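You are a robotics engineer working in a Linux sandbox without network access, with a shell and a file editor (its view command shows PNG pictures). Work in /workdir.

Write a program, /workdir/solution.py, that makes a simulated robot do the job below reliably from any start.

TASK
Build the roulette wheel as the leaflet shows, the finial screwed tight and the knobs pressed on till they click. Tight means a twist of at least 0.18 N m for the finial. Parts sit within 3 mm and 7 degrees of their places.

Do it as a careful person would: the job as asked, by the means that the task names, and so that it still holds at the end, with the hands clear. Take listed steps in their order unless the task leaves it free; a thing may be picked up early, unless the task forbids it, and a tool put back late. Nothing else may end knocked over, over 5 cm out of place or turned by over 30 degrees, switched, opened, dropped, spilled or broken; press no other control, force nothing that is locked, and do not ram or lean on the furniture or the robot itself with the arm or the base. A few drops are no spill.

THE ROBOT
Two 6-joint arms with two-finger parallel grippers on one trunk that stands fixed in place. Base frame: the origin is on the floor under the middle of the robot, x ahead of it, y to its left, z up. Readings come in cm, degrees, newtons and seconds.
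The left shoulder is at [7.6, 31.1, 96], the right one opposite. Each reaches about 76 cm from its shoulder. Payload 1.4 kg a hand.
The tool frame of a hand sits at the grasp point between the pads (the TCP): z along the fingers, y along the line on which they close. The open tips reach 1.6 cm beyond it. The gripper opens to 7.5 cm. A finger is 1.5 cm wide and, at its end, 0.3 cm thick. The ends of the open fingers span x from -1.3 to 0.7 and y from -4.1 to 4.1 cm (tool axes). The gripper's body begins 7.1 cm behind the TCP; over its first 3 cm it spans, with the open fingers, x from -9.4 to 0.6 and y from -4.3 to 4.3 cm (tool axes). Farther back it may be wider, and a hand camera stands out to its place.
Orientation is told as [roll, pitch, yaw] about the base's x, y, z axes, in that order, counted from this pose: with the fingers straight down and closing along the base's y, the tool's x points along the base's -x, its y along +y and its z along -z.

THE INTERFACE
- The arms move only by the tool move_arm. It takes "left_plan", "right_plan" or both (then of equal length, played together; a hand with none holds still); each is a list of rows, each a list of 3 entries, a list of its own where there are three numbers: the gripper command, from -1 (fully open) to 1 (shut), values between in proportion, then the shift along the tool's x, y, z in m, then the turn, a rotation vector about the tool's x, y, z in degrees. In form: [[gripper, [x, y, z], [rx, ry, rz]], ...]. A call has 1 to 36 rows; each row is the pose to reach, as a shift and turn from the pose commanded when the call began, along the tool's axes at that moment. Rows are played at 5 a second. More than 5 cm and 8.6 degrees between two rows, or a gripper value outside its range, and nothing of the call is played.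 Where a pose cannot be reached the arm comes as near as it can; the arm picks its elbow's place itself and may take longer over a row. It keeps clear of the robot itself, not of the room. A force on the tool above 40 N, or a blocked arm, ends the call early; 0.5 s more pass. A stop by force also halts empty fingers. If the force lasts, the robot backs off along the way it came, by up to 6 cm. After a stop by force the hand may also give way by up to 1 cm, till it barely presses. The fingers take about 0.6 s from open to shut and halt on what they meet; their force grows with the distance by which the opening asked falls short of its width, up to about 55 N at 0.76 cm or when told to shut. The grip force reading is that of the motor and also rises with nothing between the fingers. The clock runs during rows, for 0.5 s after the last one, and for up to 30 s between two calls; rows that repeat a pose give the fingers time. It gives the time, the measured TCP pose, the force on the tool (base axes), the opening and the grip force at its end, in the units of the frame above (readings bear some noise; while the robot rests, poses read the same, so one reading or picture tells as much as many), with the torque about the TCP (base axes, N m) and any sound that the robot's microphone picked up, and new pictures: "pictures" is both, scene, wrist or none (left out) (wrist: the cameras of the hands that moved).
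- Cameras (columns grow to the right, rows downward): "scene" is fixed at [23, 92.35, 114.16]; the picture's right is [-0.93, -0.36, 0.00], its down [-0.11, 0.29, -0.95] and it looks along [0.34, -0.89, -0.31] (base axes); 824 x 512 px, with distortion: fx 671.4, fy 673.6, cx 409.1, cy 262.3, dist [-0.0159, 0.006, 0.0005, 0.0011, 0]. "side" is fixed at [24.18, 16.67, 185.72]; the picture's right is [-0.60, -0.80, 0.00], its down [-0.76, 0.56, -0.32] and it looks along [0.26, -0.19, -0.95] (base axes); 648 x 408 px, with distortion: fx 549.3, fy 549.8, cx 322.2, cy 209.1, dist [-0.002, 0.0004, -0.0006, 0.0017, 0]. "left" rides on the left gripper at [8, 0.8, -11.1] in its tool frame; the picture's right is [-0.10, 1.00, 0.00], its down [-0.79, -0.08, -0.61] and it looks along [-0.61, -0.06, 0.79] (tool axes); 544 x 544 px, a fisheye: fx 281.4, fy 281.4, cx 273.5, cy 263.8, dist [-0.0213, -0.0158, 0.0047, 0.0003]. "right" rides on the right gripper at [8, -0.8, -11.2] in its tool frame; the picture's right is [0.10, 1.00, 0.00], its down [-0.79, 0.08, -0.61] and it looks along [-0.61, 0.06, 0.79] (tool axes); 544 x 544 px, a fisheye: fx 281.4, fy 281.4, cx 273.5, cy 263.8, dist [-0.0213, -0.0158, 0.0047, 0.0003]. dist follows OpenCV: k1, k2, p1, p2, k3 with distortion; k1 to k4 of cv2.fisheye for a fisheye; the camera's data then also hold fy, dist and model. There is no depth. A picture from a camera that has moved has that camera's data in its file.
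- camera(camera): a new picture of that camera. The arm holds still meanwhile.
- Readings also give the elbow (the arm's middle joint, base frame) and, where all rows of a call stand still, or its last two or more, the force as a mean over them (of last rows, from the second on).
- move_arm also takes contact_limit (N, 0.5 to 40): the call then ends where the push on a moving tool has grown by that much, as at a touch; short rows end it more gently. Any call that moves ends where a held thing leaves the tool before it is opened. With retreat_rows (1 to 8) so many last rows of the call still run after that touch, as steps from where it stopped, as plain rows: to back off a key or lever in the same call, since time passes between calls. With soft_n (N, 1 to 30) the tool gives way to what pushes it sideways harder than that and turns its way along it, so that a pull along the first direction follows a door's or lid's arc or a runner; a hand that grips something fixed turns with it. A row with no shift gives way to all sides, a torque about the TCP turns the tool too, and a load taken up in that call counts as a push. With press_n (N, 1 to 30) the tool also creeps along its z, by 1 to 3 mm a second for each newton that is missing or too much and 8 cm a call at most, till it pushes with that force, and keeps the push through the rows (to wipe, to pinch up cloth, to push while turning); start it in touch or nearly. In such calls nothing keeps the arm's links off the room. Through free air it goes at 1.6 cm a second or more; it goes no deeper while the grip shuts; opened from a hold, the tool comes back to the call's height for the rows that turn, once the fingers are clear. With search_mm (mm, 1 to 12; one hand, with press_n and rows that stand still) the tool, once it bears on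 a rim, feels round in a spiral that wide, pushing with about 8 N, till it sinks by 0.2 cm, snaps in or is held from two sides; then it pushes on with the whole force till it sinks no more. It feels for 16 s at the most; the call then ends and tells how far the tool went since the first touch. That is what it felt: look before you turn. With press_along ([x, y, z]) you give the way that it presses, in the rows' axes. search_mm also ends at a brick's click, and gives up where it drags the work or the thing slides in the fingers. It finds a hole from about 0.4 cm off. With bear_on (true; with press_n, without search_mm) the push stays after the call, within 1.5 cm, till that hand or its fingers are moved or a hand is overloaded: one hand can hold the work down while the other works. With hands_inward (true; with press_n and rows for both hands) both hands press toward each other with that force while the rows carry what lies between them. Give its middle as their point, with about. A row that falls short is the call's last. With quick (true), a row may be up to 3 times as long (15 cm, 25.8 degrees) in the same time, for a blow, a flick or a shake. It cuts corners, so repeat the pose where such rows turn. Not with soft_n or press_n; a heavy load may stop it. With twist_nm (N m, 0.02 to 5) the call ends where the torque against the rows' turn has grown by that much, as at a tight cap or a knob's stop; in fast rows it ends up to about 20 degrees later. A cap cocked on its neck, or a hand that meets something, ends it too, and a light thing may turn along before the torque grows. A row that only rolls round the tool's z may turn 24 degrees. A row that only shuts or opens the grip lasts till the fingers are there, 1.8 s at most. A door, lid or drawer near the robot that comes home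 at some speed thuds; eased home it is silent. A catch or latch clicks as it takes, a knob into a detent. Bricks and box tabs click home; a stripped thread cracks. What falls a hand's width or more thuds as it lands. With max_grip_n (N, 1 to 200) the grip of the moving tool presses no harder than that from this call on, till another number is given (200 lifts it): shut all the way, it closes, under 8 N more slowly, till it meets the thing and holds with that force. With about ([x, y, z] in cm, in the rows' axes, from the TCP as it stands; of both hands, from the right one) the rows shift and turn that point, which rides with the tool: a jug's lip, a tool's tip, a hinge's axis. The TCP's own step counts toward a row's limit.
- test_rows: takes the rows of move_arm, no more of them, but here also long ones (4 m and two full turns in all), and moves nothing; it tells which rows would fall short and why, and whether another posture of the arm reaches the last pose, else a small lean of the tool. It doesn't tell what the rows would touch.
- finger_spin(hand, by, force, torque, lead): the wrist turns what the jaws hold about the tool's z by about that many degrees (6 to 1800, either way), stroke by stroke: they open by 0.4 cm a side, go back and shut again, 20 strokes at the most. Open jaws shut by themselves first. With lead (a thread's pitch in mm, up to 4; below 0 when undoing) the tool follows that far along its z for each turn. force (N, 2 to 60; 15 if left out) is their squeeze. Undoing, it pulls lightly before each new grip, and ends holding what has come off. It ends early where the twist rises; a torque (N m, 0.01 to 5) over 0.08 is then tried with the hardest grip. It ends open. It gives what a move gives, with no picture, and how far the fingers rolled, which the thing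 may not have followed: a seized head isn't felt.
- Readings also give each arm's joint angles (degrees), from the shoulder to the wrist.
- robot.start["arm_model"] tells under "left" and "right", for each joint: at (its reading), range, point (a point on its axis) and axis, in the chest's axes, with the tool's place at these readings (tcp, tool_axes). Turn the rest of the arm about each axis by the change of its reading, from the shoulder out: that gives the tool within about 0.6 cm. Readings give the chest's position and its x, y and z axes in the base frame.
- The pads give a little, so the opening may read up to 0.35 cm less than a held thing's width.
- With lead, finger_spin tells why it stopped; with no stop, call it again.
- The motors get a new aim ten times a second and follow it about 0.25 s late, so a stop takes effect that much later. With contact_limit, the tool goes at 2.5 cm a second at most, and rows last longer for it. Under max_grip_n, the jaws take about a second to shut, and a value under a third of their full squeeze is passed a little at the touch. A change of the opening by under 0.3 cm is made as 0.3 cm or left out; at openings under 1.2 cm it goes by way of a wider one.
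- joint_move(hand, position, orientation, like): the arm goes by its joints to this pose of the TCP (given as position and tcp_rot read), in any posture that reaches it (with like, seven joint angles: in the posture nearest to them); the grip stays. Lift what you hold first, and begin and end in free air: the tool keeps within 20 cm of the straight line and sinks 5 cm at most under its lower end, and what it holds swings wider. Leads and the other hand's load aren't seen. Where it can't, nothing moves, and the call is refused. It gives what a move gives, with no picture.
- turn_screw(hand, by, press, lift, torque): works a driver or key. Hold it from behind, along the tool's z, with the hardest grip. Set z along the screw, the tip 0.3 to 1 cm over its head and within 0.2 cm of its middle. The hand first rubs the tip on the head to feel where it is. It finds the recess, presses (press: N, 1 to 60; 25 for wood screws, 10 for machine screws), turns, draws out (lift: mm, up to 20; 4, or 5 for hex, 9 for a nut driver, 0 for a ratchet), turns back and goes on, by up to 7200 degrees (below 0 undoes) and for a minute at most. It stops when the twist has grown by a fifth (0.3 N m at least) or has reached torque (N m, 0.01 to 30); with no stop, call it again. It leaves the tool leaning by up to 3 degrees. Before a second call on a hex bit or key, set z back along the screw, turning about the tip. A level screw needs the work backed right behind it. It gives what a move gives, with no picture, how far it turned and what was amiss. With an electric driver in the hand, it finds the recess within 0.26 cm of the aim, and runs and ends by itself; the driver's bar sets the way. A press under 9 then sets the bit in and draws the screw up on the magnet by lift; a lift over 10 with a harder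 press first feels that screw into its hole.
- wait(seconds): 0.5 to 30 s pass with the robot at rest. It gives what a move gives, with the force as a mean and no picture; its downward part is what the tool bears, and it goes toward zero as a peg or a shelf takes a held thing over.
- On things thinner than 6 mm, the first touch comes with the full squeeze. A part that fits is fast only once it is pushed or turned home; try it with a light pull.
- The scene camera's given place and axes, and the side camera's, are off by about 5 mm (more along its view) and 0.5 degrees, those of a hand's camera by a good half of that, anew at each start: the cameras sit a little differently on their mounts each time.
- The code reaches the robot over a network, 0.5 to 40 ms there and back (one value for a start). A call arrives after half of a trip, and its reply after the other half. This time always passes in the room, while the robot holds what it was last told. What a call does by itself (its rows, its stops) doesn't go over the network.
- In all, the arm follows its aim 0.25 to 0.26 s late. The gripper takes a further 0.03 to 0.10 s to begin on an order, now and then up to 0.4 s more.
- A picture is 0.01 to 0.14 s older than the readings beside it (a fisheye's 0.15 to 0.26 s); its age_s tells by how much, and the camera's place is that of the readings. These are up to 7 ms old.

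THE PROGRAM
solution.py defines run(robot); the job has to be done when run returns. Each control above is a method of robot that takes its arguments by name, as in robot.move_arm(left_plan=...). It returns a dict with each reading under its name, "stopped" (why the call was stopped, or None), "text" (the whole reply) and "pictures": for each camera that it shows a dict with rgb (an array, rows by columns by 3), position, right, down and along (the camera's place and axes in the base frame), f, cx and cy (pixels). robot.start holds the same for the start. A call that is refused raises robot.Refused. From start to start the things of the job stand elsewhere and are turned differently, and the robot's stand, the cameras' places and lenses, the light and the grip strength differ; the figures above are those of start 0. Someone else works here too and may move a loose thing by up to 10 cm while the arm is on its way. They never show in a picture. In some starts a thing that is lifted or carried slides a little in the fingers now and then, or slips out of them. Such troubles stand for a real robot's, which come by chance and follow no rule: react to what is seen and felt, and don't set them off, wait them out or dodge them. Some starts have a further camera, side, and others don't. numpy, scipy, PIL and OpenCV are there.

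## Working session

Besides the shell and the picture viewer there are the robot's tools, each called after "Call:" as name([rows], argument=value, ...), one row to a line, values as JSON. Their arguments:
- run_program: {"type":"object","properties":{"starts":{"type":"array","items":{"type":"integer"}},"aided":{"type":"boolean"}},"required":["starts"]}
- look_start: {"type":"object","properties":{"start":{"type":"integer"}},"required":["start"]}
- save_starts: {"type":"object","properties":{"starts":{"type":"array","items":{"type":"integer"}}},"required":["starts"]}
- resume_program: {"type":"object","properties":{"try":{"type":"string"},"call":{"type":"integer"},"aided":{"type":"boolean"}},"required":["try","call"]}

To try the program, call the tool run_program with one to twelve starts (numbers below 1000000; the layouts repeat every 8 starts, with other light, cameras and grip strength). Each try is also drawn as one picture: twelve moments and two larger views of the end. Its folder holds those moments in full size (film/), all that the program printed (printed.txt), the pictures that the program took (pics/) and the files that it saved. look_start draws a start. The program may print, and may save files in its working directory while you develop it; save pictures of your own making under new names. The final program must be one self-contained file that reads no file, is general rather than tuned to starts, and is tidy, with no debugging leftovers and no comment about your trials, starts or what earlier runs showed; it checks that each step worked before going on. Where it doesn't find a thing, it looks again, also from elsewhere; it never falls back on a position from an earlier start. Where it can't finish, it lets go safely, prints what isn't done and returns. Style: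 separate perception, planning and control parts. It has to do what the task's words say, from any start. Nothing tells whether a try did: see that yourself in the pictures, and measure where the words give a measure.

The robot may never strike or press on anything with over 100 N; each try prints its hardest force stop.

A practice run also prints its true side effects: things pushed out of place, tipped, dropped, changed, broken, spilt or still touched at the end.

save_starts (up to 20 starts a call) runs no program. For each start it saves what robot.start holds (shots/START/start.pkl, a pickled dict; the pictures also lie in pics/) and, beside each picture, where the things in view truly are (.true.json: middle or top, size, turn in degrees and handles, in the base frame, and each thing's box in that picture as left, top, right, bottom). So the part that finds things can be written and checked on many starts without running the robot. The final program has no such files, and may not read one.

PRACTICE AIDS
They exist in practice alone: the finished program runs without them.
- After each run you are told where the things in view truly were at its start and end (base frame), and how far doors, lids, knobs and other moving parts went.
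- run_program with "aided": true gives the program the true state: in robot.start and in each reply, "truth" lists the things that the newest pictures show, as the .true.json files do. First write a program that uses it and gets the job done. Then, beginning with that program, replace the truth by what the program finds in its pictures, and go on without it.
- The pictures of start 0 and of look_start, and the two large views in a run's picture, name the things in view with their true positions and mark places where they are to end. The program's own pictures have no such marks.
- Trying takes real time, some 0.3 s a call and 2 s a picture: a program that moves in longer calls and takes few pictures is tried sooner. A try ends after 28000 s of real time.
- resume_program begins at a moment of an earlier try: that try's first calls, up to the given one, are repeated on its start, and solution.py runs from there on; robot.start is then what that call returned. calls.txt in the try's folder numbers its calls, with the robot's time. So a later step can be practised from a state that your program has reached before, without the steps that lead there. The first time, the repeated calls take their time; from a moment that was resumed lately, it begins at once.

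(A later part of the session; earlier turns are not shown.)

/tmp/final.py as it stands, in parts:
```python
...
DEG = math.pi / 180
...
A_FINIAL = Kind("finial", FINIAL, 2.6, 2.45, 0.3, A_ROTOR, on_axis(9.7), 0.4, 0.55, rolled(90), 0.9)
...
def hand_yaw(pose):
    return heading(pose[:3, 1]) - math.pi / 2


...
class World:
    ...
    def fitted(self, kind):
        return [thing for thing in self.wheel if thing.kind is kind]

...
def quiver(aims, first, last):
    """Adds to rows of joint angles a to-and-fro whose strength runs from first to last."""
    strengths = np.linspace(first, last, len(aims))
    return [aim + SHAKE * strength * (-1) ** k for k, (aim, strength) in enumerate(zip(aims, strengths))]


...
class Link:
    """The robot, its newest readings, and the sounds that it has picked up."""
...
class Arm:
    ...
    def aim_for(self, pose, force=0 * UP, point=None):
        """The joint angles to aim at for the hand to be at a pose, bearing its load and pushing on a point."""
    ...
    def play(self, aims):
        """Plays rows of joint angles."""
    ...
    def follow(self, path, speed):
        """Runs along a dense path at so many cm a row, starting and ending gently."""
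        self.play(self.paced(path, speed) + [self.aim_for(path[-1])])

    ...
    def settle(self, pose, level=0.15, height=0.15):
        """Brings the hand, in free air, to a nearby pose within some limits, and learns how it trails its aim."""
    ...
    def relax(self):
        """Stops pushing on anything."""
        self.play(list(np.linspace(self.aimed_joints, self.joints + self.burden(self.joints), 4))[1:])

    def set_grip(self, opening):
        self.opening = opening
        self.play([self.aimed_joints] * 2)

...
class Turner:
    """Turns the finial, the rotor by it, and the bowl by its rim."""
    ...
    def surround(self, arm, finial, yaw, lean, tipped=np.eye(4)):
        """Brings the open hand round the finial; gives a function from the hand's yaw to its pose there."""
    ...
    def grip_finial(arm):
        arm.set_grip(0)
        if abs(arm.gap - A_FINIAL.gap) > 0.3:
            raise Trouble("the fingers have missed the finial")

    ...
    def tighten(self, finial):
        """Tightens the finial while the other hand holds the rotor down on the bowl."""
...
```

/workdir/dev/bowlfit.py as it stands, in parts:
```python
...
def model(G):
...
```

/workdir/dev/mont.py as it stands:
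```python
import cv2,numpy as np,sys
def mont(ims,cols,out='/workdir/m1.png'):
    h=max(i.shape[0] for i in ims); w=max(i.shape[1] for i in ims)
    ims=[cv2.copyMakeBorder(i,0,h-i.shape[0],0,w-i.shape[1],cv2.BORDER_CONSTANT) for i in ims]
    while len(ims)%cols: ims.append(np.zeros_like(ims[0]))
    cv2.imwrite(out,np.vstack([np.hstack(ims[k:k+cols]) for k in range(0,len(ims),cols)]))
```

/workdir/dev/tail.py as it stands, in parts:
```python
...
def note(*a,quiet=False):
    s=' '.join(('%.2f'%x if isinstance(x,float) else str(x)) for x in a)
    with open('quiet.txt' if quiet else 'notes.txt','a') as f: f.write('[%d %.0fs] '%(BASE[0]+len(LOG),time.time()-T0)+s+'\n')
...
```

```bash
cd /workdir; cat src/30_vision*; cat dev/tail.py dev/build.sh dev/tr.sh dev/final.py
```

```text
# ======================================================================================
# Perception
# ======================================================================================

NEAR_EDGE = 16.0


@dataclass
class Cloth:
    """The table top as one camera sees it."""
    hue: np.ndarray
    height: float


class View:
    """A picture of a hand's fisheye camera; pose is where that camera is believed to be."""

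    ORIENTATIONS = 8

    def __init__(self, picture, pose):
        self.rgb, self.pose = picture["rgb"], pose
        self.focal = np.array([picture["f"], picture.get("fy", picture["f"])])
        self.centre = np.array([picture["cx"], picture["cy"]])
        self.lens = np.array(picture["dist"], float)
        self.hand, self.blockers, self.cloth = None, [], None

    @property
    def eye(self):
        return self.pose[:3, 3]

    def _bend(self, angle):
        square = np.minimum(angle * angle, 2.5)
        return 1 + square * (self.lens[0] + square * (self.lens[1] + square * (self.lens[2] + square * self.lens[3])))

    def project(self, points):
        local = localise(self.pose, points)
        across = np.hypot(local[..., 0], local[..., 1]) + 1e-12
        angle = np.arctan2(across, local[..., 2])
        return local[..., :2] * (angle * self._bend(angle) / across)[..., None] * self.focal + self.centre

    def rays(self, pixels):
        offset = (np.asarray(pixels, float) - self.centre) / self.focal
        bent = np.linalg.norm(offset, axis=-1) + 1e-12
        angle = bent
        for _ in range(6):
            angle = bent / self._bend(angle)
        local = np.concatenate([offset * (np.sin(angle) / bent)[..., None], np.cos(angle)[..., None]], axis=-1)
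        return local @ self.pose[:3, :3].T

    def on_level(self, pixels, height):
        rays = self.rays(pixels)
        return self.eye + rays * ((height - self.eye[2]) / np.minimum(rays[..., 2], -0.02))[..., None]

    def shows(self, points, blockers=()):
        """Which points lie in the picture, above the hand's body and behind no blocker."""
        pixels = self.project(points)
        offset = pixels - self.centre
        seen = (np.linalg.norm(offset, axis=1) < 1.02 * self.focal[0]) & (offset[:, 1] < 0.3 * self.focal[1])
        seen &= (pixels > 4).all(axis=1) & (pixels[:, 0] < self.rgb.shape[1] - 5)
        for shape, pose, margin in itertools.chain(self.blockers, blockers):
            if seen.any():
                seen[seen] = ~shape.cuts(localise(pose, points[seen]), localise(pose, self.eye), margin)
        return seen

    @cached_property
    def tones(self):
        """Lightness, redness and yellowness, each relative to the brightness round about."""
        smooth = cv2.GaussianBlur(self.rgb.astype(np.float32), (0, 0), 0.6)
        mix = np.float32([[1 / 3, 1 / 3, 1 / 3], [1.5, -1.5, 0], [0.75, 0.75, -1.5]])
        return cv2.transform(smooth, mix), cv2.GaussianBlur(smooth.mean(axis=2), (0, 0), 3) + 12

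    @cached_property
    def edge_maps(self):
        """For each orientation, from 0 to 255, how surely an edge with that normal passes by each pixel."""
        tones, level = self.tones
        across, down = (cv2.Sobel(tones, cv2.CV_32F, *order, scale=1 / 8) / level[..., None]
                        for order in ((1, 0), (0, 1)))
        uneven, skew = (across ** 2 - down ** 2).sum(axis=2), 2 * (across * down).sum(axis=2)
        uneven, skew = (cv2.GaussianBlur(part, (0, 0), 0.7) for part in (uneven, skew))
        size = np.hypot(uneven, skew) + 1e-9
        strength = size / (size + 0.05 ** 2)
        strength *= np.sqrt(size / cv2.dilate(size, np.ones((5, 5), np.uint8)))
        angles = np.arange(self.ORIENTATIONS) * 2 * math.pi / self.ORIENTATIONS
        return np.array([np.uint8(255 * strength * np.maximum((uneven * math.cos(a) + skew * math.sin(a)) / size, 0) ** 3)
                         for a in angles])

    def hues(self):
        """Red and blue relative to green, and green itself, all as logarithms."""
        logs = np.log(cv2.GaussianBlur(self.rgb.astype(np.float32), (0, 0), 0.9) + 8)
        return cv2.transform(logs, np.float32([[1, -1, 0], [0, -1, 1], [0, 1, 0]]))

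    @cached_property
    def oddness(self):
        """From 0 to 1, how unlike the table top round about each pixel is."""
        hues = self.hues()
        coarse = cv2.resize(hues, None, fx=0.25, fy=0.25, interpolation=cv2.INTER_AREA)
        ground = self.on_level(4 * np.dstack(np.meshgrid(*map(np.arange, coarse.shape[1::-1]))) + 1.5, self.cloth.height)
        plain = (ground[..., 0] > NEAR_EDGE) & (np.linalg.norm(ground - self.eye, axis=2) < 70)
        plain[plain] = self.shows(ground[plain])
        usual = np.float32([*self.cloth.hue, 0])
        for _ in range(4):
            like = plain * np.exp(-np.square(coarse[..., :2] - usual[:2]).sum(axis=2) / 0.012) + 1e-12
            usual = (like[..., None] * coarse).sum(axis=(0, 1)) / like.sum()
            usual[:2] = np.clip(usual[:2], self.cloth.hue - 0.08, self.cloth.hue + 0.08)
        like = plain * np.exp(-np.square(coarse[..., :2] - usual[:2]).sum(axis=2) / 0.025)
        local = cv2.GaussianBlur(like[..., None] * coarse, (0, 0), 5) + 0.02 * usual
        local /= cv2.GaussianBlur(like, (0, 0), 5)[..., None] + 0.02
        local[..., :2] = np.clip(local[..., :2], usual[:2] - 0.07, usual[:2] + 0.07)
        change = hues - cv2.resize(local, hues.shape[1::-1])
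        far = np.square(change[..., :2] / 0.13).sum(axis=2) + np.square(np.maximum(change[..., 2], 0) / 0.35)
        return np.float32(far ** 2 / (1 + far ** 2))

    def crossings(self, pixels, normals, steps, reach):
        """The offsets and strengths of the four strongest edges along each normal."""
        pace = 0.5 if reach < 6 else 1.0
        offsets = np.arange(-reach - 1, reach + 1.01, pace)
        line = pixels[:, None] + normals[:, None] * offsets[:, None]
        sideways = 1.2 * normals[:, None, ::-1] * (-1, 1)
        tones, level = self.tones
        profile = sum(sample(tones, line + k * sideways) for k in (-1, 0, 1)) / 3
        slope = (profile[:, 2:] - profile[:, :-2]) / (2 * pace)
        strength = np.linalg.norm(slope, axis=2) * ((slope * steps[:, None]).sum(axis=2) >= 0)
        before, peak, after = strength[:, :-2], strength[:, 1:-1], strength[:, 2:]
        places = offsets[2:-2] + pace * 0.5 * (before - after) / np.minimum(before - 2 * peak + after, -1e-9)
        peak = peak * ((peak > before) & (peak >= after)) / sample(level, line[:, 2:-2])
        best = np.argsort(-peak, axis=1)[:, :4]
        return np.take_along_axis(places, best, 1), np.take_along_axis(peak, best, 1)


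def sample(image, pixels, blend=cv2.INTER_CUBIC):
    pixels = pixels.astype(np.float32)
    return cv2.remap(image, pixels[..., 0], pixels[..., 1], blend, borderMode=cv2.BORDER_REPLICATE)


class Outline:
    """The edges of a shape at a pose as they would show in a view."""

    def __init__(self, view, shape, pose, blockers=()):
        spacing = 3.0 * length(view.eye - pose[:3, 3]) / view.focal[0]
        rows = shape.edges(localise(pose, view.eye), spacing)
        points = carry(pose, rows[:, :3])
        seen = view.shows(points, blockers)
        self.share = seen.mean()
        self.view, self.pose, self.rows, self.points = view, pose, rows[seen], points[seen]
        self.pixels = view.project(self.points)
        tangents = unit(view.project(self.points + 0.01 * self.rows[:, 3:6] @ pose[:3, :3].T) - self.pixels)
        self.normals = tangents[:, ::-1] * (-1, 1)

    def __len__(self):
        return len(self.points)

    def slopes(self):
        """How each pixel moves with a nudge of the pose: an array of points x 2 x 6."""
        by_shift = np.stack([self.view.project(self.points + 1e-3 * axis) - self.pixels for axis in np.eye(3)], 2) * 1e3
        lever = (self.points - self.pose[:3, 3])[:, None]
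        return np.concatenate([by_shift, np.cross(lever, by_shift)], axis=2)

    def best_shift(self, reach):
        """The shift in the picture at which the outline lies best on edges, and how well."""
        maps, count = self.view.edge_maps, View.ORIENTATIONS
        kinds = np.round(np.arctan2(self.normals[:, 1], self.normals[:, 0]) / math.pi * count).astype(int) % count
        total = np.zeros((2 * reach + 1,) * 2, np.float32)
        for kind, (u, v) in zip(kinds, np.round(self.pixels).astype(int) - reach):
            patch = maps[kind, max(v, 0):v + len(total), max(u, 0):u + len(total)]
            top, left = max(-v, 0), max(-u, 0)
            total[top:top + patch.shape[0], left:left + patch.shape[1]] += patch
        total = cv2.GaussianBlur(total, (0, 0), 0.8) / (255 * len(self))
        offsets = np.arange(-reach, reach + 1)
        total *= 1 - 0.1 * (offsets ** 2 + offsets[:, None] ** 2) / reach ** 2
        v, u = np.unravel_index(total.argmax(), total.shape)
        return np.array([u - reach, v - reach], float), float(total[v, u])


@dataclass
class Match:
    """A shape fitted to a picture. score is the share of its visible edges that were found."""
    pose: np.ndarray
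    score: float = 0.0
    share: float = 0.0
    information: np.ndarray = field(default_factory=lambda: np.zeros((6, 6)))
    outline: Outline = None
    weights: np.ndarray = None
    errors: np.ndarray = None


def search(view, shape, pose, doubt, blockers=(), yaws=(0.0,)):
    """Slides and turns the outline over the picture, as far as the doubt allows."""
    best = Match(pose)
    for yaw in yaws:
        outline = Outline(view, shape, nudged(pose, [0, 0, 0, 0, 0, yaw]), blockers)
        if len(outline) < 8:
            continue
        slope = outline.slopes().mean(axis=0)[:, :3]
        blur = slope @ doubt[:3, :3] @ slope.T
        shift, score = outline.best_shift(int(np.clip(2.5 * math.sqrt(np.linalg.eigvalsh(blur)[1]), 3, 70)))
        if score > best.score:
            best = Match(shifted(outline.pose, doubt[:3, :3] @ slope.T @ np.linalg.solve(blur, shift)), score)
    return best


def refine(view, shape, pose, doubt, blockers=(), expected=None, reaches=(5, 3, 2)):
    """Draws the outline onto the nearest edges; the doubt is about the expected pose."""
    expected = pose if expected is None else expected
    prior = np.linalg.inv(doubt)
    for reach in reaches:
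        outline = Outline(view, shape, pose, blockers)
        if len(outline) < 8:
            return Match(pose)
        slopes = np.einsum("nk,nkj->nj", outline.normals, outline.slopes())
        offsets, strengths = view.crossings(outline.pixels, outline.normals, outline.rows[:, 6:], reach)
        trust = strengths ** 2.5 / (strengths ** 2 + 0.05 ** 2) / np.sqrt(strengths.max(axis=1, keepdims=True) + 1e-9)
        pull, step = prior @ step_between(pose, expected), np.zeros(6)
        for width in np.geomspace(0.5 * reach, max(0.6, 0.2 * reach), 8):
            errors = offsets - (slopes @ step)[:, None]
            weights = trust * np.exp(-0.5 * (errors / width) ** 2)
            weights /= weights.sum(axis=1, keepdims=True) + 0.15
            weighted = slopes.T * (0.6 / width ** 2)
            information = (weighted * weights.sum(axis=1)) @ slopes
            step = np.linalg.solve(information + prior, weighted @ (weights * offsets).sum(axis=1) + pull)
        pose = nudged(pose, step)
    found = weights.sum(axis=1)
    errors = (weights * offsets).sum(axis=1) / (found + 1e-9)
    return Match(pose, float(found.mean() / 0.87), outline.share, information, outline, found, errors)


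def locate(view, shape, expected, doubt, blockers=(), yaws=(0.0,)):
    rough = search(view, shape, expected, doubt, blockers, yaws)
    return refine(view, shape, rough.pose, doubt, blockers, expected) if rough.score else rough

# ---------------- dev harness ----------------
import pickle, os, time, traceback, copy, sys, glob
np.set_printoptions(precision=2,suppress=True,linewidth=200)
LOG=[]; T0=time.time(); BASE=[0]; SHOTLOG=[]
def note(*a,quiet=False):
    s=' '.join(('%.2f'%x if isinstance(x,float) else str(x)) for x in a)
    with open('quiet.txt' if quiet else 'notes.txt','a') as f: f.write('[%d %.0fs] '%(BASE[0]+len(LOG),time.time()-T0)+s+'\n')
def where(): return ' <'.join('%s:%d'%(f.name,f.lineno) for f in traceback.extract_tb(sys.exc_info()[2])[::-1][:5])
class Recorder:
    def __init__(s,robot): s._r=robot; s.start=robot.start; s.Refused=robot.Refused
    def __getattr__(s,name):
        if name.startswith('_'): raise AttributeError(name)
        f=getattr(s._r,name)
        def call(**kw):
            try: rep=f(**kw)
            except s.Refused as e: note('REFUSED',e); raise
            keep={k:v for k,v in rep.items() if k not in('scene','side','left','right')}
            LOG.append(name)
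            with open('log.pkl','ab') as g: pickle.dump((name,kw,keep),g)
            if rep.get('stopped'): note('STOPPED',name,rep['stopped'])
            if rep.get('heard'): note('HEARD',rep['heard'])
            for l in rep['text'].split('\n'):
                if 'out of reach' in l: note('SHORT',l[:200])
            return rep
        return call
def named():
    N={id(v):k for k,v in globals().items() if isinstance(v,(Shape,Lathe,Convex,Kind)) or (isinstance(v,type) and v.__module__==__name__)}
    return N
def mark(job):
    N=named(); N[id(type(job))]='Job'
    class Pick(pickle.Pickler):
        def persistent_id(s,o): return 'robot' if isinstance(o,Recorder) else N.get(id(o))
    n=BASE[0]+len(LOG); T=job.world.table; keep=T.points; T.points=None
    with open('ck_%d.pkl'%n,'wb') as f: Pick(f).dump(job)
    T.points=keep
def restore(path,robot):
    class U(pickle.Unpickler):
        def persistent_load(s,k): return robot if k=='robot' else globals()[k]
    job=U(open(path,'rb')).load(); T=job.world.table; T.points=T.place(np.dstack(np.meshgrid(*map(np.arange,T.SIZE)))); return job
real_run=run
def run(robot):
    r=Recorder(robot); pickle.dump(robot.start,open('log.pkl','wb'))
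    try:
        if robot.start.get('time',0)>0.5 and RESUME:
            t=robot.start['time']; path=[p for p in RESUME if abs(restore('../'+p,r).cell.link.reply['time']-t)<1.5 or len(RESUME)==1][0]
            job=restore('../'+path,r); BASE[0]=int(path.split('_')[-1][:-4]); keep=Job
            globals()['Job']=lambda robot:job; job.MOST_SETBACKS=job.setbacks+MORE
            if 'main' in globals(): return main(job)
        else: Job.MOST_SETBACKS=MORE
        real_run(r); note('END')
    except Exception: note(traceback.format_exc()); print(traceback.format_exc()[-600:])
RESUME=[]; MORE=10
def keep_dev(world,views,point,kind):
    N=named()
    class Pick(pickle.Pickler):
        def persistent_id(s,o): return N.get(id(o))
    V=[copy.copy(v) for v in views]
    for v in V:
        for k in ('tones','edge_maps','oddness'): v.__dict__.pop(k,None)
    T=world.table; keep=T.points; T.points=None
    with open('seek_%d.pkl'%(BASE[0]+len(LOG)),'wb') as f: Pick(f).dump((world,V,point,kind))
    T.points=keep
def drops(plan):
    """plan: {kind name: [fraction of the carry, or None, for each carry of that kind]}"""
    real=Cell.travel; done=[]
    def travel(self,arm,pose,floor=0.0):
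        g=arm.grip
        if g and not any(g is d for d in done) and not g.home.fallen and plan.get(g.kind.name):
            done.append(g); f=plan[g.kind.name].pop(0)
            if f is not None:
                path=Space(self.world,arm,floor=floor,margin=0.3).route(arm.hand,pose,arm.gap,g)
                d=np.cumsum([length(b[:3,3]-a[:3,3]) for a,b in zip([arm.hand]+path,path)]); k=max(1,int(np.searchsorted(d,f*d[-1])))
                arm.follow(path[:k],3.0); note('DROP',g.kind.name,f,(arm.hand@g.pose)[:3,3])
                arm.opening=arm.gap+0.8; arm.grip=None; arm.follow(path[k:k+3] or path[-1:],3.0); arm.set_grip(0)
                raise Missing(Thing(g.kind,arm.hand@g.pose),'was dropped on purpose')
        return real(self,arm,pose,floor)
    Cell.travel=travel
class Enough(Exception): pass
def until(test):
    """ends a resumed try at the first mark at which test(job) holds"""
    global mark
    real=mark
    def mark(job):
        real(job)
        if test(job): raise Trouble('the practice is over')
#!/bin/bash
# usage: build.sh [extra code]   (dev build)
cd /workdir; (for f in src/*.py; do cat $f; echo; echo; done; cat dev/tail.py; echo "$1") > solution.py; python -m py_compile solution.py
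#!/bin/bash
# usage: tr.sh RUNPREFIX [n]
for r in /workdir/runs/$1_*; do echo "== ${r##*/}"; grep -E "TROUBLE|STOPPED|SHORT|REFUSED|SLID|no shot|END|Traceback|DROP|twists" $r/notes.txt | sed -E 's/ [0-9]+s\]/]/; s/ <.*//' | cut -c1-130 | head -${2:-8}; done
"""builds the final file (no dev hooks) at the given path"""
import glob,re,sys,ast
parts=[open(f).read().strip('\n') for f in sorted(glob.glob('/workdir/src/*.py'))]
s='\n\n\n'.join(parts)+'\n'
s='\n'.join(l for l in s.split('\n') if not re.match(r'\s*(note|mark|keep_dev)\(',l))
s=s.replace(', quiet=False','').replace(', quiet=True','').replace('self.odd = odd =','odd =')
tree=ast.parse(s)
for w in ('note(','mark(','keep_dev','quiet','sys.','where()'):
    for l in s.split('\n'):
        if re.search(r'(?<![\w.])'+re.escape(w),l): print('LEFT',l)
print('long lines:',sum(len(l)>120 for l in s.split('\n')),'of',s.count('\n'))
names=[n.id for n in ast.walk(tree) if isinstance(n,ast.Name) and isinstance(n.ctx,ast.Load)]+[n.attr for n in ast.walk(tree) if isinstance(n,ast.Attribute) and isinstance(n.ctx,ast.Load)]
defs=[n.name for n in ast.walk(tree) if isinstance(n,(ast.FunctionDef,ast.ClassDef))]+[a.asname or a.name for n in ast.walk(tree) if isinstance(n,(ast.Import,ast.ImportFrom)) for a in n.names]+[n.id for n in ast.walk(tree) if isinstance(n,ast.Name) and isinstance(n.ctx,ast.Store)]+[n.attr for n in ast.walk(tree) if isinstance(n,ast.Attribute) and isinstance(n.ctx,ast.Store)]
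print('unused:',sorted({d for d in defs if d not in names and not d.startswith('_')}))
for f in ast.walk(tree):
    if isinstance(f,ast.FunctionDef):
        st={n.id for n in ast.walk(f) if isinstance(n,ast.Name) and isinstance(n.ctx,ast.Store)}|{a.arg for a in f.args.args}; ld={n.id for n in ast.walk(f) if isinstance(n,ast.Name) and isinstance(n.ctx,ast.Load)}
        if st-ld-{'_','self'}: print('unused in',f.name,st-ld-{'_','self'})
open(sys.argv[1],'w').write(s)
```

```bash
cd /workdir; for r in runs/046_* runs/051_*; do echo "== ${r##*/}"; grep -A1 -E "twists|braking" $r/notes.txt | grep -vE "^--|see |TROUBLE" | sed -E 's/ [0-9]+s\]/]/' | cut -c1-170; done
```

```text
== 046_start140
== 046_start141
[503] braking 9.69 [-0.26  0.51 -1.14  1.23  0.73 -0.04]
[522] twists 0.06 [0.   0.08 0.09 0.12 0.17 0.2  0.23 0.23 0.27 0.24 0.3 ]
[534] cross [0.83 0.84 0.84 0.84] [-0.23 -0.07  0.08 -0.21 -0.01 -9.19]
== 046_start142
[571] braking 14.00 [-0.6   0.56 -1.12  1.25  1.35  0.15]
[591] twists 0.05 [0.   0.09 0.12 0.11 0.14 0.17 0.22 0.28 0.26 0.33 0.3 ]
[603] cross [0.83 0.83 0.83 0.83] [-0.06 -0.08  0.1   0.42  0.47 -5.08]
== 046_start143
[541] braking 9.62 [-0.19  0.43 -1.1   1.12  0.32  0.07]
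[562] twists 0.06 [0.   0.05 0.04 0.07 0.14 0.2  0.19 0.14 0.21 0.17 0.14]
[577] twists 0.06 [0.   0.12 0.18 0.27 0.26 0.24 0.26 0.25 0.14 0.12 0.26]
[589] cross [0.82 0.82 0.82 0.82] [-0.21 -0.07  0.1  -0.36  0.22 -7.34]
== 046_start144
[603] braking 10.97 [-0.44 -0.46 -1.16 -1.19  1.12  0.16]
[623] twists 0.05 [0.   0.08 0.11 0.11 0.19 0.25 0.24 0.21 0.17 0.21 0.25]
[635] cross [0.86 0.86 0.86 0.86] [-0.02 -0.05  0.01 -0.27  0.14 11.46]
== 046_start145
[596] braking 14.00 [-0.58  0.51 -1.05  1.46  1.18  0.13]
[617] twists 0.08 [0.   0.02 0.1  0.12 0.2  0.22 0.18 0.21 0.21 0.2  0.22]
[625] twists 0.08 [0.   0.21 0.33 0.33]
[637] cross [0.83 0.83 0.83 0.82] [ 0.07 -0.17  0.04 -0.41  0.32  6.16]
== 046_start146
[674] braking 9.02 [-0.13  0.64 -0.97  1.69  0.33  0.15]
[695] twists 0.04 [0.   0.06 0.1  0.13 0.12 0.15 0.21 0.21 0.21 0.26 0.25]
[701] SHORT left hand out of reach, approached as far as the arm can: row 3 (row 3: the arm would meet the other arm; short by 0.8 cm and 1.0 degrees)
== 046_start147
[580] braking 7.70 [-0.1   0.35 -0.9   1.39 -0.05 -0.18]
[601] twists 0.05 [ 0.    0.05  0.04 -0.01 -0.03 -0.05 -0.03 -0.01  0.02  0.    0.02]
[617] twists 0.05 [ 0.    0.02  0.02  0.    0.    0.02  0.02 -0.03  0.    0.04  0.03]
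[632] twists 0.05 [ 0.    0.05  0.03 -0.02  0.05 -0.01  0.02  0.01  0.06  0.    0.02]
[647] twists 0.05 [ 0.    0.05  0.11  0.08  0.03  0.02  0.02  0.01 -0.01  0.    0.01]
[663] twists 0.05 [ 0.    0.07  0.07  0.06  0.05 -0.01  0.    0.02  0.    0.03  0.04]
[678] twists 0.05 [ 0.    0.09  0.09  0.02 -0.02  0.02  0.03 -0.01  0.01  0.    0.04]
[694] twists 0.05 [ 0.    0.09  0.07  0.04  0.02  0.    0.01 -0.01 -0.01 -0.02  0.03]
[709] twists 0.05 [0.   0.09 0.05 0.06 0.   0.01 0.03 0.   0.   0.01 0.02]
[724] twists 0.05 [0.   0.04 0.07 0.03 0.01 0.   0.03 0.03 0.03 0.02 0.  ]
[739] twists 0.05 [ 0.    0.03  0.08  0.03  0.01  0.   -0.01  0.01  0.02  0.03 -0.03]
[754] twists 0.05 [ 0.    0.04  0.05 -0.03  0.02  0.02  0.01  0.02  0.01  0.01 -0.01]
[770] twists 0.05 [ 0.    0.    0.03 -0.01  0.03 -0.03  0.05 -0.05 -0.02 -0.01 -0.03]
[790] braking 7.71 [-0.07  0.41 -0.88  2.03 -0.13 -0.12]
[811] twists 0.05 [ 0.    0.04  0.01  0.04  0.05  0.   -0.03 -0.02  0.04  0.   -0.02]
[826] twists 0.05 [ 0.   -0.01  0.01 -0.01  0.04  0.06  0.04 -0.01  0.01  0.05  0.02]
[841] twists 0.05 [ 0.    0.04  0.01 -0.03  0.01  0.01  0.03 -0.02  0.    0.03  0.02]
[856] twists 0.05 [ 0.    0.03 -0.03  0.05  0.02  0.08  0.02  0.02  0.02  0.04 -0.03]
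[872] twists 0.05 [0.   0.01 0.03 0.08 0.04 0.05 0.07 0.01 0.05 0.01 0.03]
[887] twists 0.05 [0.   0.04 0.13 0.16 0.05 0.12 0.09 0.04 0.06 0.04 0.11]
[902] twists 0.05 [0.   0.08 0.1  0.   0.06 0.03 0.08 0.07 0.08 0.01 0.04]
[917] twists 0.05 [0.   0.05 0.12 0.11 0.08 0.13 0.13 0.15 0.1  0.11 0.09]
[933] twists 0.05 [0.   0.01 0.03 0.12 0.06 0.04 0.09 0.   0.05 0.07 0.05]
[948] twists 0.05 [ 0.   -0.01  0.04  0.06  0.05  0.04  0.06  0.03  0.05  0.03  0.06]
[963] twists 0.05 [ 0.    0.02  0.06  0.03  0.08  0.03 -0.02  0.04  0.1   0.08  0.03]
[978] twists 0.05 [0.   0.03 0.05 0.   0.1  0.1  0.09 0.07 0.03 0.03 0.  ]
[997] braking 8.56 [-0.2   0.41 -1.07  1.53  0.4  -0.07]
[1014] twists 0.05 [0.   0.1  0.14 0.19 0.27 0.26 0.29 0.32]
[1027] cross [0.87 0.87 0.87 0.87] [-0.06 -0.04  0.13 -0.    0.17 28.19]
== 051_start148
[631] braking 11.62 [-0.46  0.52 -0.96  1.46  1.11  0.16]
[651] twists 0.03 [0.   0.1  0.12 0.13 0.24 0.23 0.24 0.22 0.33 0.35]
[663] cross [0.78 0.78 0.78 0.78] [ 0.06 -0.21  0.1  -0.21  0.08 33.19]
== 051_start149
[536] braking 8.86 [-0.18  0.35 -1.04  0.86  0.49 -0.05]
[555] twists 0.05 [0.   0.09 0.13 0.13 0.14 0.18 0.22 0.22 0.25 0.26 0.24]
[568] cross [0.88 0.88 0.88 0.87] [ -0.09   0.11   0.08   0.3    0.19 -19.08]
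== 051_start150
[653] braking 11.67 [-0.6   0.52 -1.09  1.38  1.22  0.2 ]
[673] twists 0.04 [0.   0.09 0.07 0.17 0.17 0.2  0.24 0.24 0.29 0.24 0.22]
[685] cross [0.85 0.84 0.85 0.85] [  0.    -0.04   0.09   0.53   0.26 -20.76]
== 051_start151
[520] braking 8.85 [-0.12  0.46 -1.09  1.24  0.47  0.1 ]
[540] twists 0.04 [0.   0.07 0.1  0.17 0.17 0.2  0.24 0.27 0.24 0.27 0.2 ]
[552] cross [0.83 0.83 0.83 0.82] [ -0.19  -0.07   0.03   0.     0.19 -13.05]
== 051_start152
[542] braking 10.13 [-0.49 -0.36 -1.12 -0.56  1.3   0.15]
[558] twists 0.05 [0.   0.08 0.12 0.14 0.21 0.22 0.31 0.38]
[570] cross [0.77 0.77 0.77 0.77] [-0.16 -0.14  0.09  0.16  0.01 14.85]
== 051_start153
[541] braking 11.45 [-0.64  0.56 -1.16  1.64  1.57 -0.08]
[558] twists 0.05 [0.   0.09 0.12 0.16 0.21 0.23 0.3  0.33]
[570] cross [0.67 0.68 0.68 0.68] [ 0.19 -0.01 -0.14 -0.83 -1.62 11.42]
== 051_start154
[537] braking 8.60 [-0.17  0.52 -1.04  1.47  0.2   0.24]
[556] twists 0.04 [0.   0.09 0.09 0.12 0.18 0.18 0.17 0.17 0.23 0.22 0.24]
[571] twists 0.04 [0.   0.22 0.24 0.26 0.3  0.24 0.26 0.3  0.28 0.3  0.26]
[577] SHORT left hand out of reach, approached as far as the arm can: row 2 (row 2: the arm would meet the other arm; short by 0.9 cm and 1.0 degrees)
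== 051_start155
[504] braking 8.92 [-0.25  0.45 -1.09  1.12  0.73  0.03]
[524] twists 0.04 [0.   0.01 0.1  0.1  0.18 0.18 0.24 0.18 0.21 0.24 0.3 ]
[537] cross [0.86 0.86 0.86 0.86] [ -0.08   0.02   0.06   0.37   0.25 -24.12]
```

```bash
cd /workdir; cat dev/lib.py dev/w.sh dev/lp.py; grep -n "def strength" -A22 src/35*; grep -ln "press_n\|bear_on\|finger_spin" dev/*.py old/* 2>/dev/null
```

```text
"""loads src modules into one namespace for dev scripts"""
import glob,os,pickle,sys,time
for _f in sorted(glob.glob('/workdir/src/*.py')): exec(compile(open(_f).read(),_f,'exec'),globals())
np.set_printoptions(precision=2,suppress=True,linewidth=200)
from mont import mont
def crop(view,P,r,size=400,matches=(),gamma=0.7):
    u=view.project(np.array(P,float)); h=2*r*281/length(view.eye-P); s=size/h
    M=np.array([[s,0,size/2-s*u[0]],[0,s,size/2-s*u[1]]])
    im=cv2.warpAffine((255*(view.rgb[:,:,::-1]/255.)**gamma).astype(np.uint8),M,(size,size),flags=cv2.INTER_CUBIC)
    for m in matches:
        if m.outline is None: continue
        px=view.project(carry(m.pose,m.outline.rows[:,:3])) @M[:,:2].T+M[:,2]
        for p,w in zip(px,m.weights): cv2.circle(im,tuple(np.round(p*8).astype(int)),12,(0,0,255) if w>.4 else (255,0,0),-1,cv2.LINE_AA,3)
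        cv2.putText(im,'%.2f'%m.score,(2,14),0,.5,(255,255,255))
    return im
BASES={'left':np.array([6,30,96.]),'right':np.array([6,-30,96.])}
def read_pose_(rep,side): return frame(rep[side+'_position'],Rotation.from_euler('xyz',rep[side+'_tcp_rot'],degrees=True).as_matrix()@HAND_DOWN)
def cam_pose_(pic):
    u,_,vt=np.linalg.svd(np.array([pic['right'],pic['down'],pic['along']],float).T); return frame(pic['position'],u@vt)
def logpics(run,tag=None): return [e for e in pickle.load(open(f'/workdir/runs/{run}/log.pkl','rb')) if e['kind']=='pic' and (tag is None or e['tag']==tag)]
import traceback
def note(*a,quiet=False): print(*a)
def load_ck(run,name,robot=None):
    class U(pickle.Unpickler):
        def persistent_load(s,k): return robot if k=='robot' else globals()[k]
    return U(open(f'/workdir/runs/{run}/ck_{name}.pkl','rb')).load()
def load_log(run):
    f=open(f'/workdir/runs/{run}/log.pkl','rb'); first=pickle.load(f)
    if not isinstance(first,dict): return first
    L=[]
    while True:
        try: L.append(pickle.load(f))
        except Exception: return first,L
class ReplayEnd(Exception): pass
class Replay:
    class Refused(Exception): pass
    def __init__(s,run,at=0):
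        s.start,s.log=load_log(run); s.i=at
    def __getattr__(s,name):
        if name.startswith('_'): raise AttributeError(name)
        def call(**kw):
            if s.i>=len(s.log) or s.log[s.i][0]!=name: raise ReplayEnd((s.i,name))
            s.i+=1; return s.log[s.i-1][2]
        return call
import json
KINDS={'bowl':A_BOWL,'bearing':A_BEARING,'rotor':A_ROTOR,'turret':A_TURRET,'cross':A_CROSS,'deflector':A_DEFLECTOR,'finial':A_FINIAL,'knob':A_KNOB}
def tpose(t): return upright([*t['centre'][:2],t['foot_top_z'][0]],t['yaw']*DEG)
def true_things(k):
    seen={}
    for f in glob.glob(f'/workdir/shots/{k}/pics/*.true.json')+glob.glob(f'/workdir/shots/{k}/*.true.json'):
        j=json.load(open(f)); j=j if isinstance(j,list) else [v for v in j.values() if isinstance(v,list)][0]
        for t in j: seen[(t['name'],tuple(t['centre']))]=t
    T=[Thing(KINDS[t['name'].split()[-1]],tpose(t)) for t in seen.values()]
    d=[t.pose for t in T if t.kind is A_DEFLECTOR]; m=np.mean([p[:3,3] for p in d],0); m[2]=74
    return T+[Thing(A_TRAY,upright(m,yaw_of(d[0])))]
def ideal(side): return ArmModel(BASES[side],frame((8,.8 if side=='left' else -.8,-11.1)),None)
def load_survey(r):
    d=pickle.load(open('/workdir/dev/surveys.pkl','rb'))[r]; M=[]
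    for b,m,e in d['models']: M.append(ArmModel(b,m,d['shots'][0][1])); M[-1].errors=e
    shots=[Shot(M[k],p,j,g) for k,p,j,g in d['shots']]
    for m in M: m.cloth=cloth_round([s.view() for s in shots if s.model is m],d['bowl'])
    return M,shots,d['bowl']
def views_at(run,calls=None,ck=None,keep=lambda k,side,j:True):
    """views of logged pictures, with the arm models of a checkpoint"""
    cks=sorted(int(f.split('_')[-1][:-4]) for f in glob.glob(f'/workdir/runs/{run}/ck_*.pkl'))
    job=load_ck(run,ck or cks[0]); f=open(f'/workdir/runs/{run}/log.pkl','rb'); last=pickle.load(f); k=0
    while calls is None or k<max(calls):
        try: n,kw,rep=pickle.load(f)
        except Exception: break
        k+=1
        if n!='camera': last=rep; continue
        side=kw['camera']; arm=job.arms[SIDES.index(side)]; j=joints_for(arm.model.base,reading_of(last,side),True)
        if (calls is None or k in calls) and keep(k,arm,j): yield k,side,Shot(arm.model,rep['pictures'][side],j,last[side+'_finger_gap']).view()
w () 
{ 
    awk -v a=$2 -v b=$3 '{n=substr($1,2)+0; if(n>=a&&n<=b)print}' runs/$1/notes.txt | grep -v -E "\] (spot|large|hole)" | cut -c1-170
}
# usage: lp.py run:call ... [cols]  -> montage of logged pictures (the last picture at or before each call)
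import sys,pickle,numpy as np,cv2
from mont import mont
def pics(run,calls):
    f=open(f'/workdir/runs/{run}/log.pkl','rb'); pickle.load(f); out={}; k=0; last=None
    while k<max(calls):
        try: n,kw,rep=pickle.load(f)
        except Exception: break
        k+=1
        if n=='camera': last=list(rep['pictures'].values())[0]['rgb']
        if k in calls: out[k]=last
    return [out[c] for c in calls]
if __name__=='__main__':
    ims=[]
    for a in sys.argv[1:]:
        run,c=a.split(':'); run=run.replace('_','_start'); c=[int(x) for x in c.split(',')]
        for k,im in zip(c,pics(run,c)):
            im=(255*(im[:400,:,::-1]/255.)**0.75).astype(np.uint8).copy(); cv2.putText(im,str(k),(4,16),0,.6,(255,255,255)); ims.append(im)
    mont(ims,3)
41:    def strength(self, pose, point):
42-        """How hard the hand can press down on a point before the robot takes the arm for blocked."""
43-        joints = self.joints(pose)
44-        aim = self.hand(joints + self.strain(joints, -10 * UP, point))
45-        return 10 * MOST_GIVE / length(aim[:3, 3] - pose[:3, 3])
46-
47-    def sight_fingers(self, shots):
48-        """Finds the camera's true place on the hand from pictures of the fingers."""
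49-        doubt = spread(0.35, 0.35, 0.25 * DEG, 0.25 * DEG)
50-        prior = np.linalg.inv(doubt)
51-        matches = [locate(View(shot.picture, self.mount), FingerLines(shot.gap), np.eye(4), doubt) for shot in shots]
52-        matches = [match for match in matches if match.score > 0.55]
53-        if not matches:
54-            raise Trouble("a hand camera does not show its fingers")
55-        steps = np.array([step_between(np.eye(4), match.pose) for match in matches])
56-        usual = np.argsort(np.linalg.norm(steps - np.median(steps, axis=0), axis=1))[:max(1, len(steps) * 4 // 5)]
57-        total = prior + sum(matches[k].information for k in usual)
58-        step = np.linalg.solve(total, sum((matches[k].information + prior) @ steps[k] for k in usual))
59-        self.mount = inverse(nudged(np.eye(4), step)) @ self.mount
60-
61-
62-@dataclass
63-class Shot:
```

```bash
cd /workdir; ls runs/051_start155 | grep ck_ | tr '\n' ' '; . dev/w.sh; w 051_start155 470 540; cat runs/051_start155/calls.txt | sed -n 480,500p | cut -c1-150
```

```text
ck_116.pkl ck_140.pkl ck_162.pkl ck_185.pkl ck_207.pkl ck_229.pkl ck_241.pkl ck_263.pkl ck_286.pkl ck_309.pkl ck_335.pkl ck_358.pkl ck_380.pkl ck_494.pkl ck_533.pkl ck_564.pkl ck_592.pkl ck_624.pkl ck_71.pkl ck_94.pkl [470 841s] stroke 0.06 2.52 [-0.14  0.14 -0.88  0.11 -0.23  0.86]
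[475 853s] stroke 0.09 2.50 [-0.12  0.08 -0.85 -0.13 -0.23  1.13]
[480 863s] stroke 0.06 2.47 [-0.03  0.09 -0.9  -0.04 -0.41  0.96]
[485 873s] stroke 0.08 2.47 [-0.08  0.14 -0.87 -0.02 -0.4   0.67]
[490 880s] stroke 0.08 2.45 [-0.05  0.06 -0.85 -0.18 -0.36  1.14]
[498 896s] see rotor 0.87 0.66 [-0.41 -0.14 -0.32  0.14  0.05 -0.  ]
[504 905s] braking 8.92 [-0.25  0.45 -1.09  1.12  0.73  0.03]
[507 911s] see finial 0.88 1.00 [-0.09 -0.24 -0.13  0.11  0.   -0.01]
[509 915s] see finial 0.85 1.00 [ 0.03  0.14  0.05 -0.05 -0.3   0.02]
[512 921s] see finial 0.84 1.00 [ 0.03 -0.08  0.05  0.06  0.01 -0.  ]
[524 939s] twists 0.04 [0.   0.01 0.1  0.1  0.18 0.18 0.24 0.18 0.21 0.24 0.3 ]
[537 964s] cross [0.86 0.86 0.86 0.86] [ -0.08   0.02   0.06   0.37   0.25 -24.12]
[537 965s] PLAN knob right 0.0 lean 10 yaws 43 -3 [34.31 -3.6 ] [ 30.1  -31.29  84.98]
[540 969s] see knob 0.99 1.00 [ 0.17  0.28  0.02  0.04  0.03 -0.  ]
480 1051.6 s move_arm
481 1052.4 s move_arm
482 1053.5 s move_arm
483 1058.0 s move_arm
484 1059.2 s move_arm
485 1063.7 s move_arm
486 1064.5 s move_arm
487 1065.6 s move_arm
488 1070.1 s move_arm
489 1071.2 s move_arm
490 1075.8 s move_arm
491 1076.5 s move_arm
492 1077.9 s move_arm
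493 1082.4 s move_arm
494 1085.8 s move_arm
495 1091.9 s move_arm
496 1098.8 s move_arm
497 1101.9 s move_arm
498 1101.9 s camera
499 1105.3 s move_arm
500 1108.2 s move_arm
```

```bash
cd /workdir; cat > dev/extra2.py <<'EOF'
RESUME=['051_start155/ck_494.pkl']
EXTRA={}
def move(self,side,rows):
    self.reply=self.robot.move_arm(**{side+"_plan":rows},**EXTRA)
    if EXTRA: note('TEXT',self.reply['text'][:260].replace('\n',' | '))
    return self.reply["stopped"]
Link.move=move
def twist_home(self,finial,stroke,tipped):
    arm=stroke.arm; helper=arm.other
    hand,_=self.surround(arm,finial,stroke.first,stroke.lean,tipped)
    yaws=np.linspace(stroke.first,stroke.last,36)
    def state(tag): note(tag,'twist %.3f'%arm.twist,'yaw %.1f'%((hand_yaw(arm.hand)-stroke.first)/DEG),'aim %.1f'%((hand_yaw(arm.model.hand(arm.aimed_joints))-stroke.first)/DEG),np.array(arm.link.reply[arm.side+'_force']),'helper',helper.hand[:3,3],np.array(arm.link.reply[helper.side+'_force']))
    for limit in (0.08,0.12,0.16,0.19,0.22,0.25,0.3):
        arm.settle(hand(stroke.first)); self.grip_finial(arm); state('gripped')
        EXTRA['twist_nm']=limit
        try: arm.play([arm.aim_for(hand(y)) for y in yaws[1:]])
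        except Trouble as t: note('limit',limit,t)
        else: note('limit',limit,'no stop')
        EXTRA.clear(); state('ended')
        a=arm.aimed_joints
        arm.play([a]*4); state('still')
        arm.play(quiver([a]*10,0.4,0.0)+[a]*3); state('quivered')
        arm.relax(); arm.set_grip(A_FINIAL.opening+0.4)
        arm.follow([hand(b) for b in np.linspace(hand_yaw(arm.hand),stroke.first,12)],2)
    raise SystemExit
Turner.twist_home=twist_home
def main(job):
    try: job.turner.tighten(job.world.fitted(A_FINIAL)[0])
    except SystemExit: pass
EOF
dev/build.sh "$(cat dev/extra2.py)"
```

```text
(no output)
```

Call:
resume_program(try="051_start155", call=494)

```text
start 155: the program ran to its end; ended at 1298 s after 76 calls; force stops 0; side effects: none; picture: runs/052_start155/film.png
truly, at the start (base frame, cm): roulette bowl middle [33.0, -30.8, 76.8], turned -89.0 degrees; ball bearing middle [22.3, -5.6, 74.5], turned -118.0 degrees; roulette rotor middle [42.9, -61.1, 79.0], turned -94.0 degrees; turret middle [29.3, -6.4, 75.7], turned -73.0 degrees; handle cross middle [42.5, -4.9, 74.7], turned -10.0 degrees; ball deflector middle [20.3, -52.5, 76.0], turned -84.0 degrees; ball deflector middle [20.8, -57.1, 76.0], turned -84.0 degrees; ball deflector middle [21.2, -61.7, 76.0], turned -84.0 degrees; ball deflector middle [21.7, -66.3, 76.0], turned -84.0 degrees; ball deflector middle [25.3, -52.0, 76.0], turned -84.0 degrees; ball deflector middle [25.7, -56.6, 76.0], turned -84.0 degrees; ball deflector middle [26.2, -61.2, 76.0], turned -84.0 degrees; ball deflector middle [26.6, -65.8, 76.0], turned -84.0 degrees; finial middle [21.7, 2.2, 75.7], turned -79.0 degrees; handle knob middle [33.5, -3.7, 74.9], turned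 -86.0 degrees; handle knob middle [40.5, 9.4, 74.9], turned -102.0 degrees
truly, at the end (base frame, cm): roulette bowl middle [33.2, -29.9, 76.8], turned -130.0 degrees; ball bearing middle [33.2, -30.0, 75.5], turned -119.0 degrees; roulette rotor middle [33.2, -29.9, 81.0], turned -173.0 degrees; turret middle [33.2, -29.9, 82.1], turned 122.0 degrees; handle cross middle [33.1, -29.9, 84.5], turned -168.0 degrees; ball deflector middle [34.2, -41.0, 78.0], turned -85.0 degrees; ball deflector middle [32.2, -18.8, 78.0], turned -85.0 degrees; ball deflector middle [22.1, -30.9, 78.0], turned 5.0 degrees; ball deflector middle [41.7, -37.1, 78.0], turned -130.0 degrees; ball deflector middle [24.6, -22.8, 78.0], turned 50.0 degrees; ball deflector middle [40.4, -21.3, 78.0], turned -40.0 degrees; ball deflector middle [26.0, -38.4, 78.0], turned -40.0 degrees; ball deflector middle [44.3, -28.9, 78.0], turned 5.0 degrees; finial middle [33.2, -29.9, 86.7], turned 124.0 degrees; handle knob middle [33.5, -3.7, 74.9], turned -86.0 degrees; handle knob middle [40.5, 9.4, 74.9], turned -102.0 degrees
```

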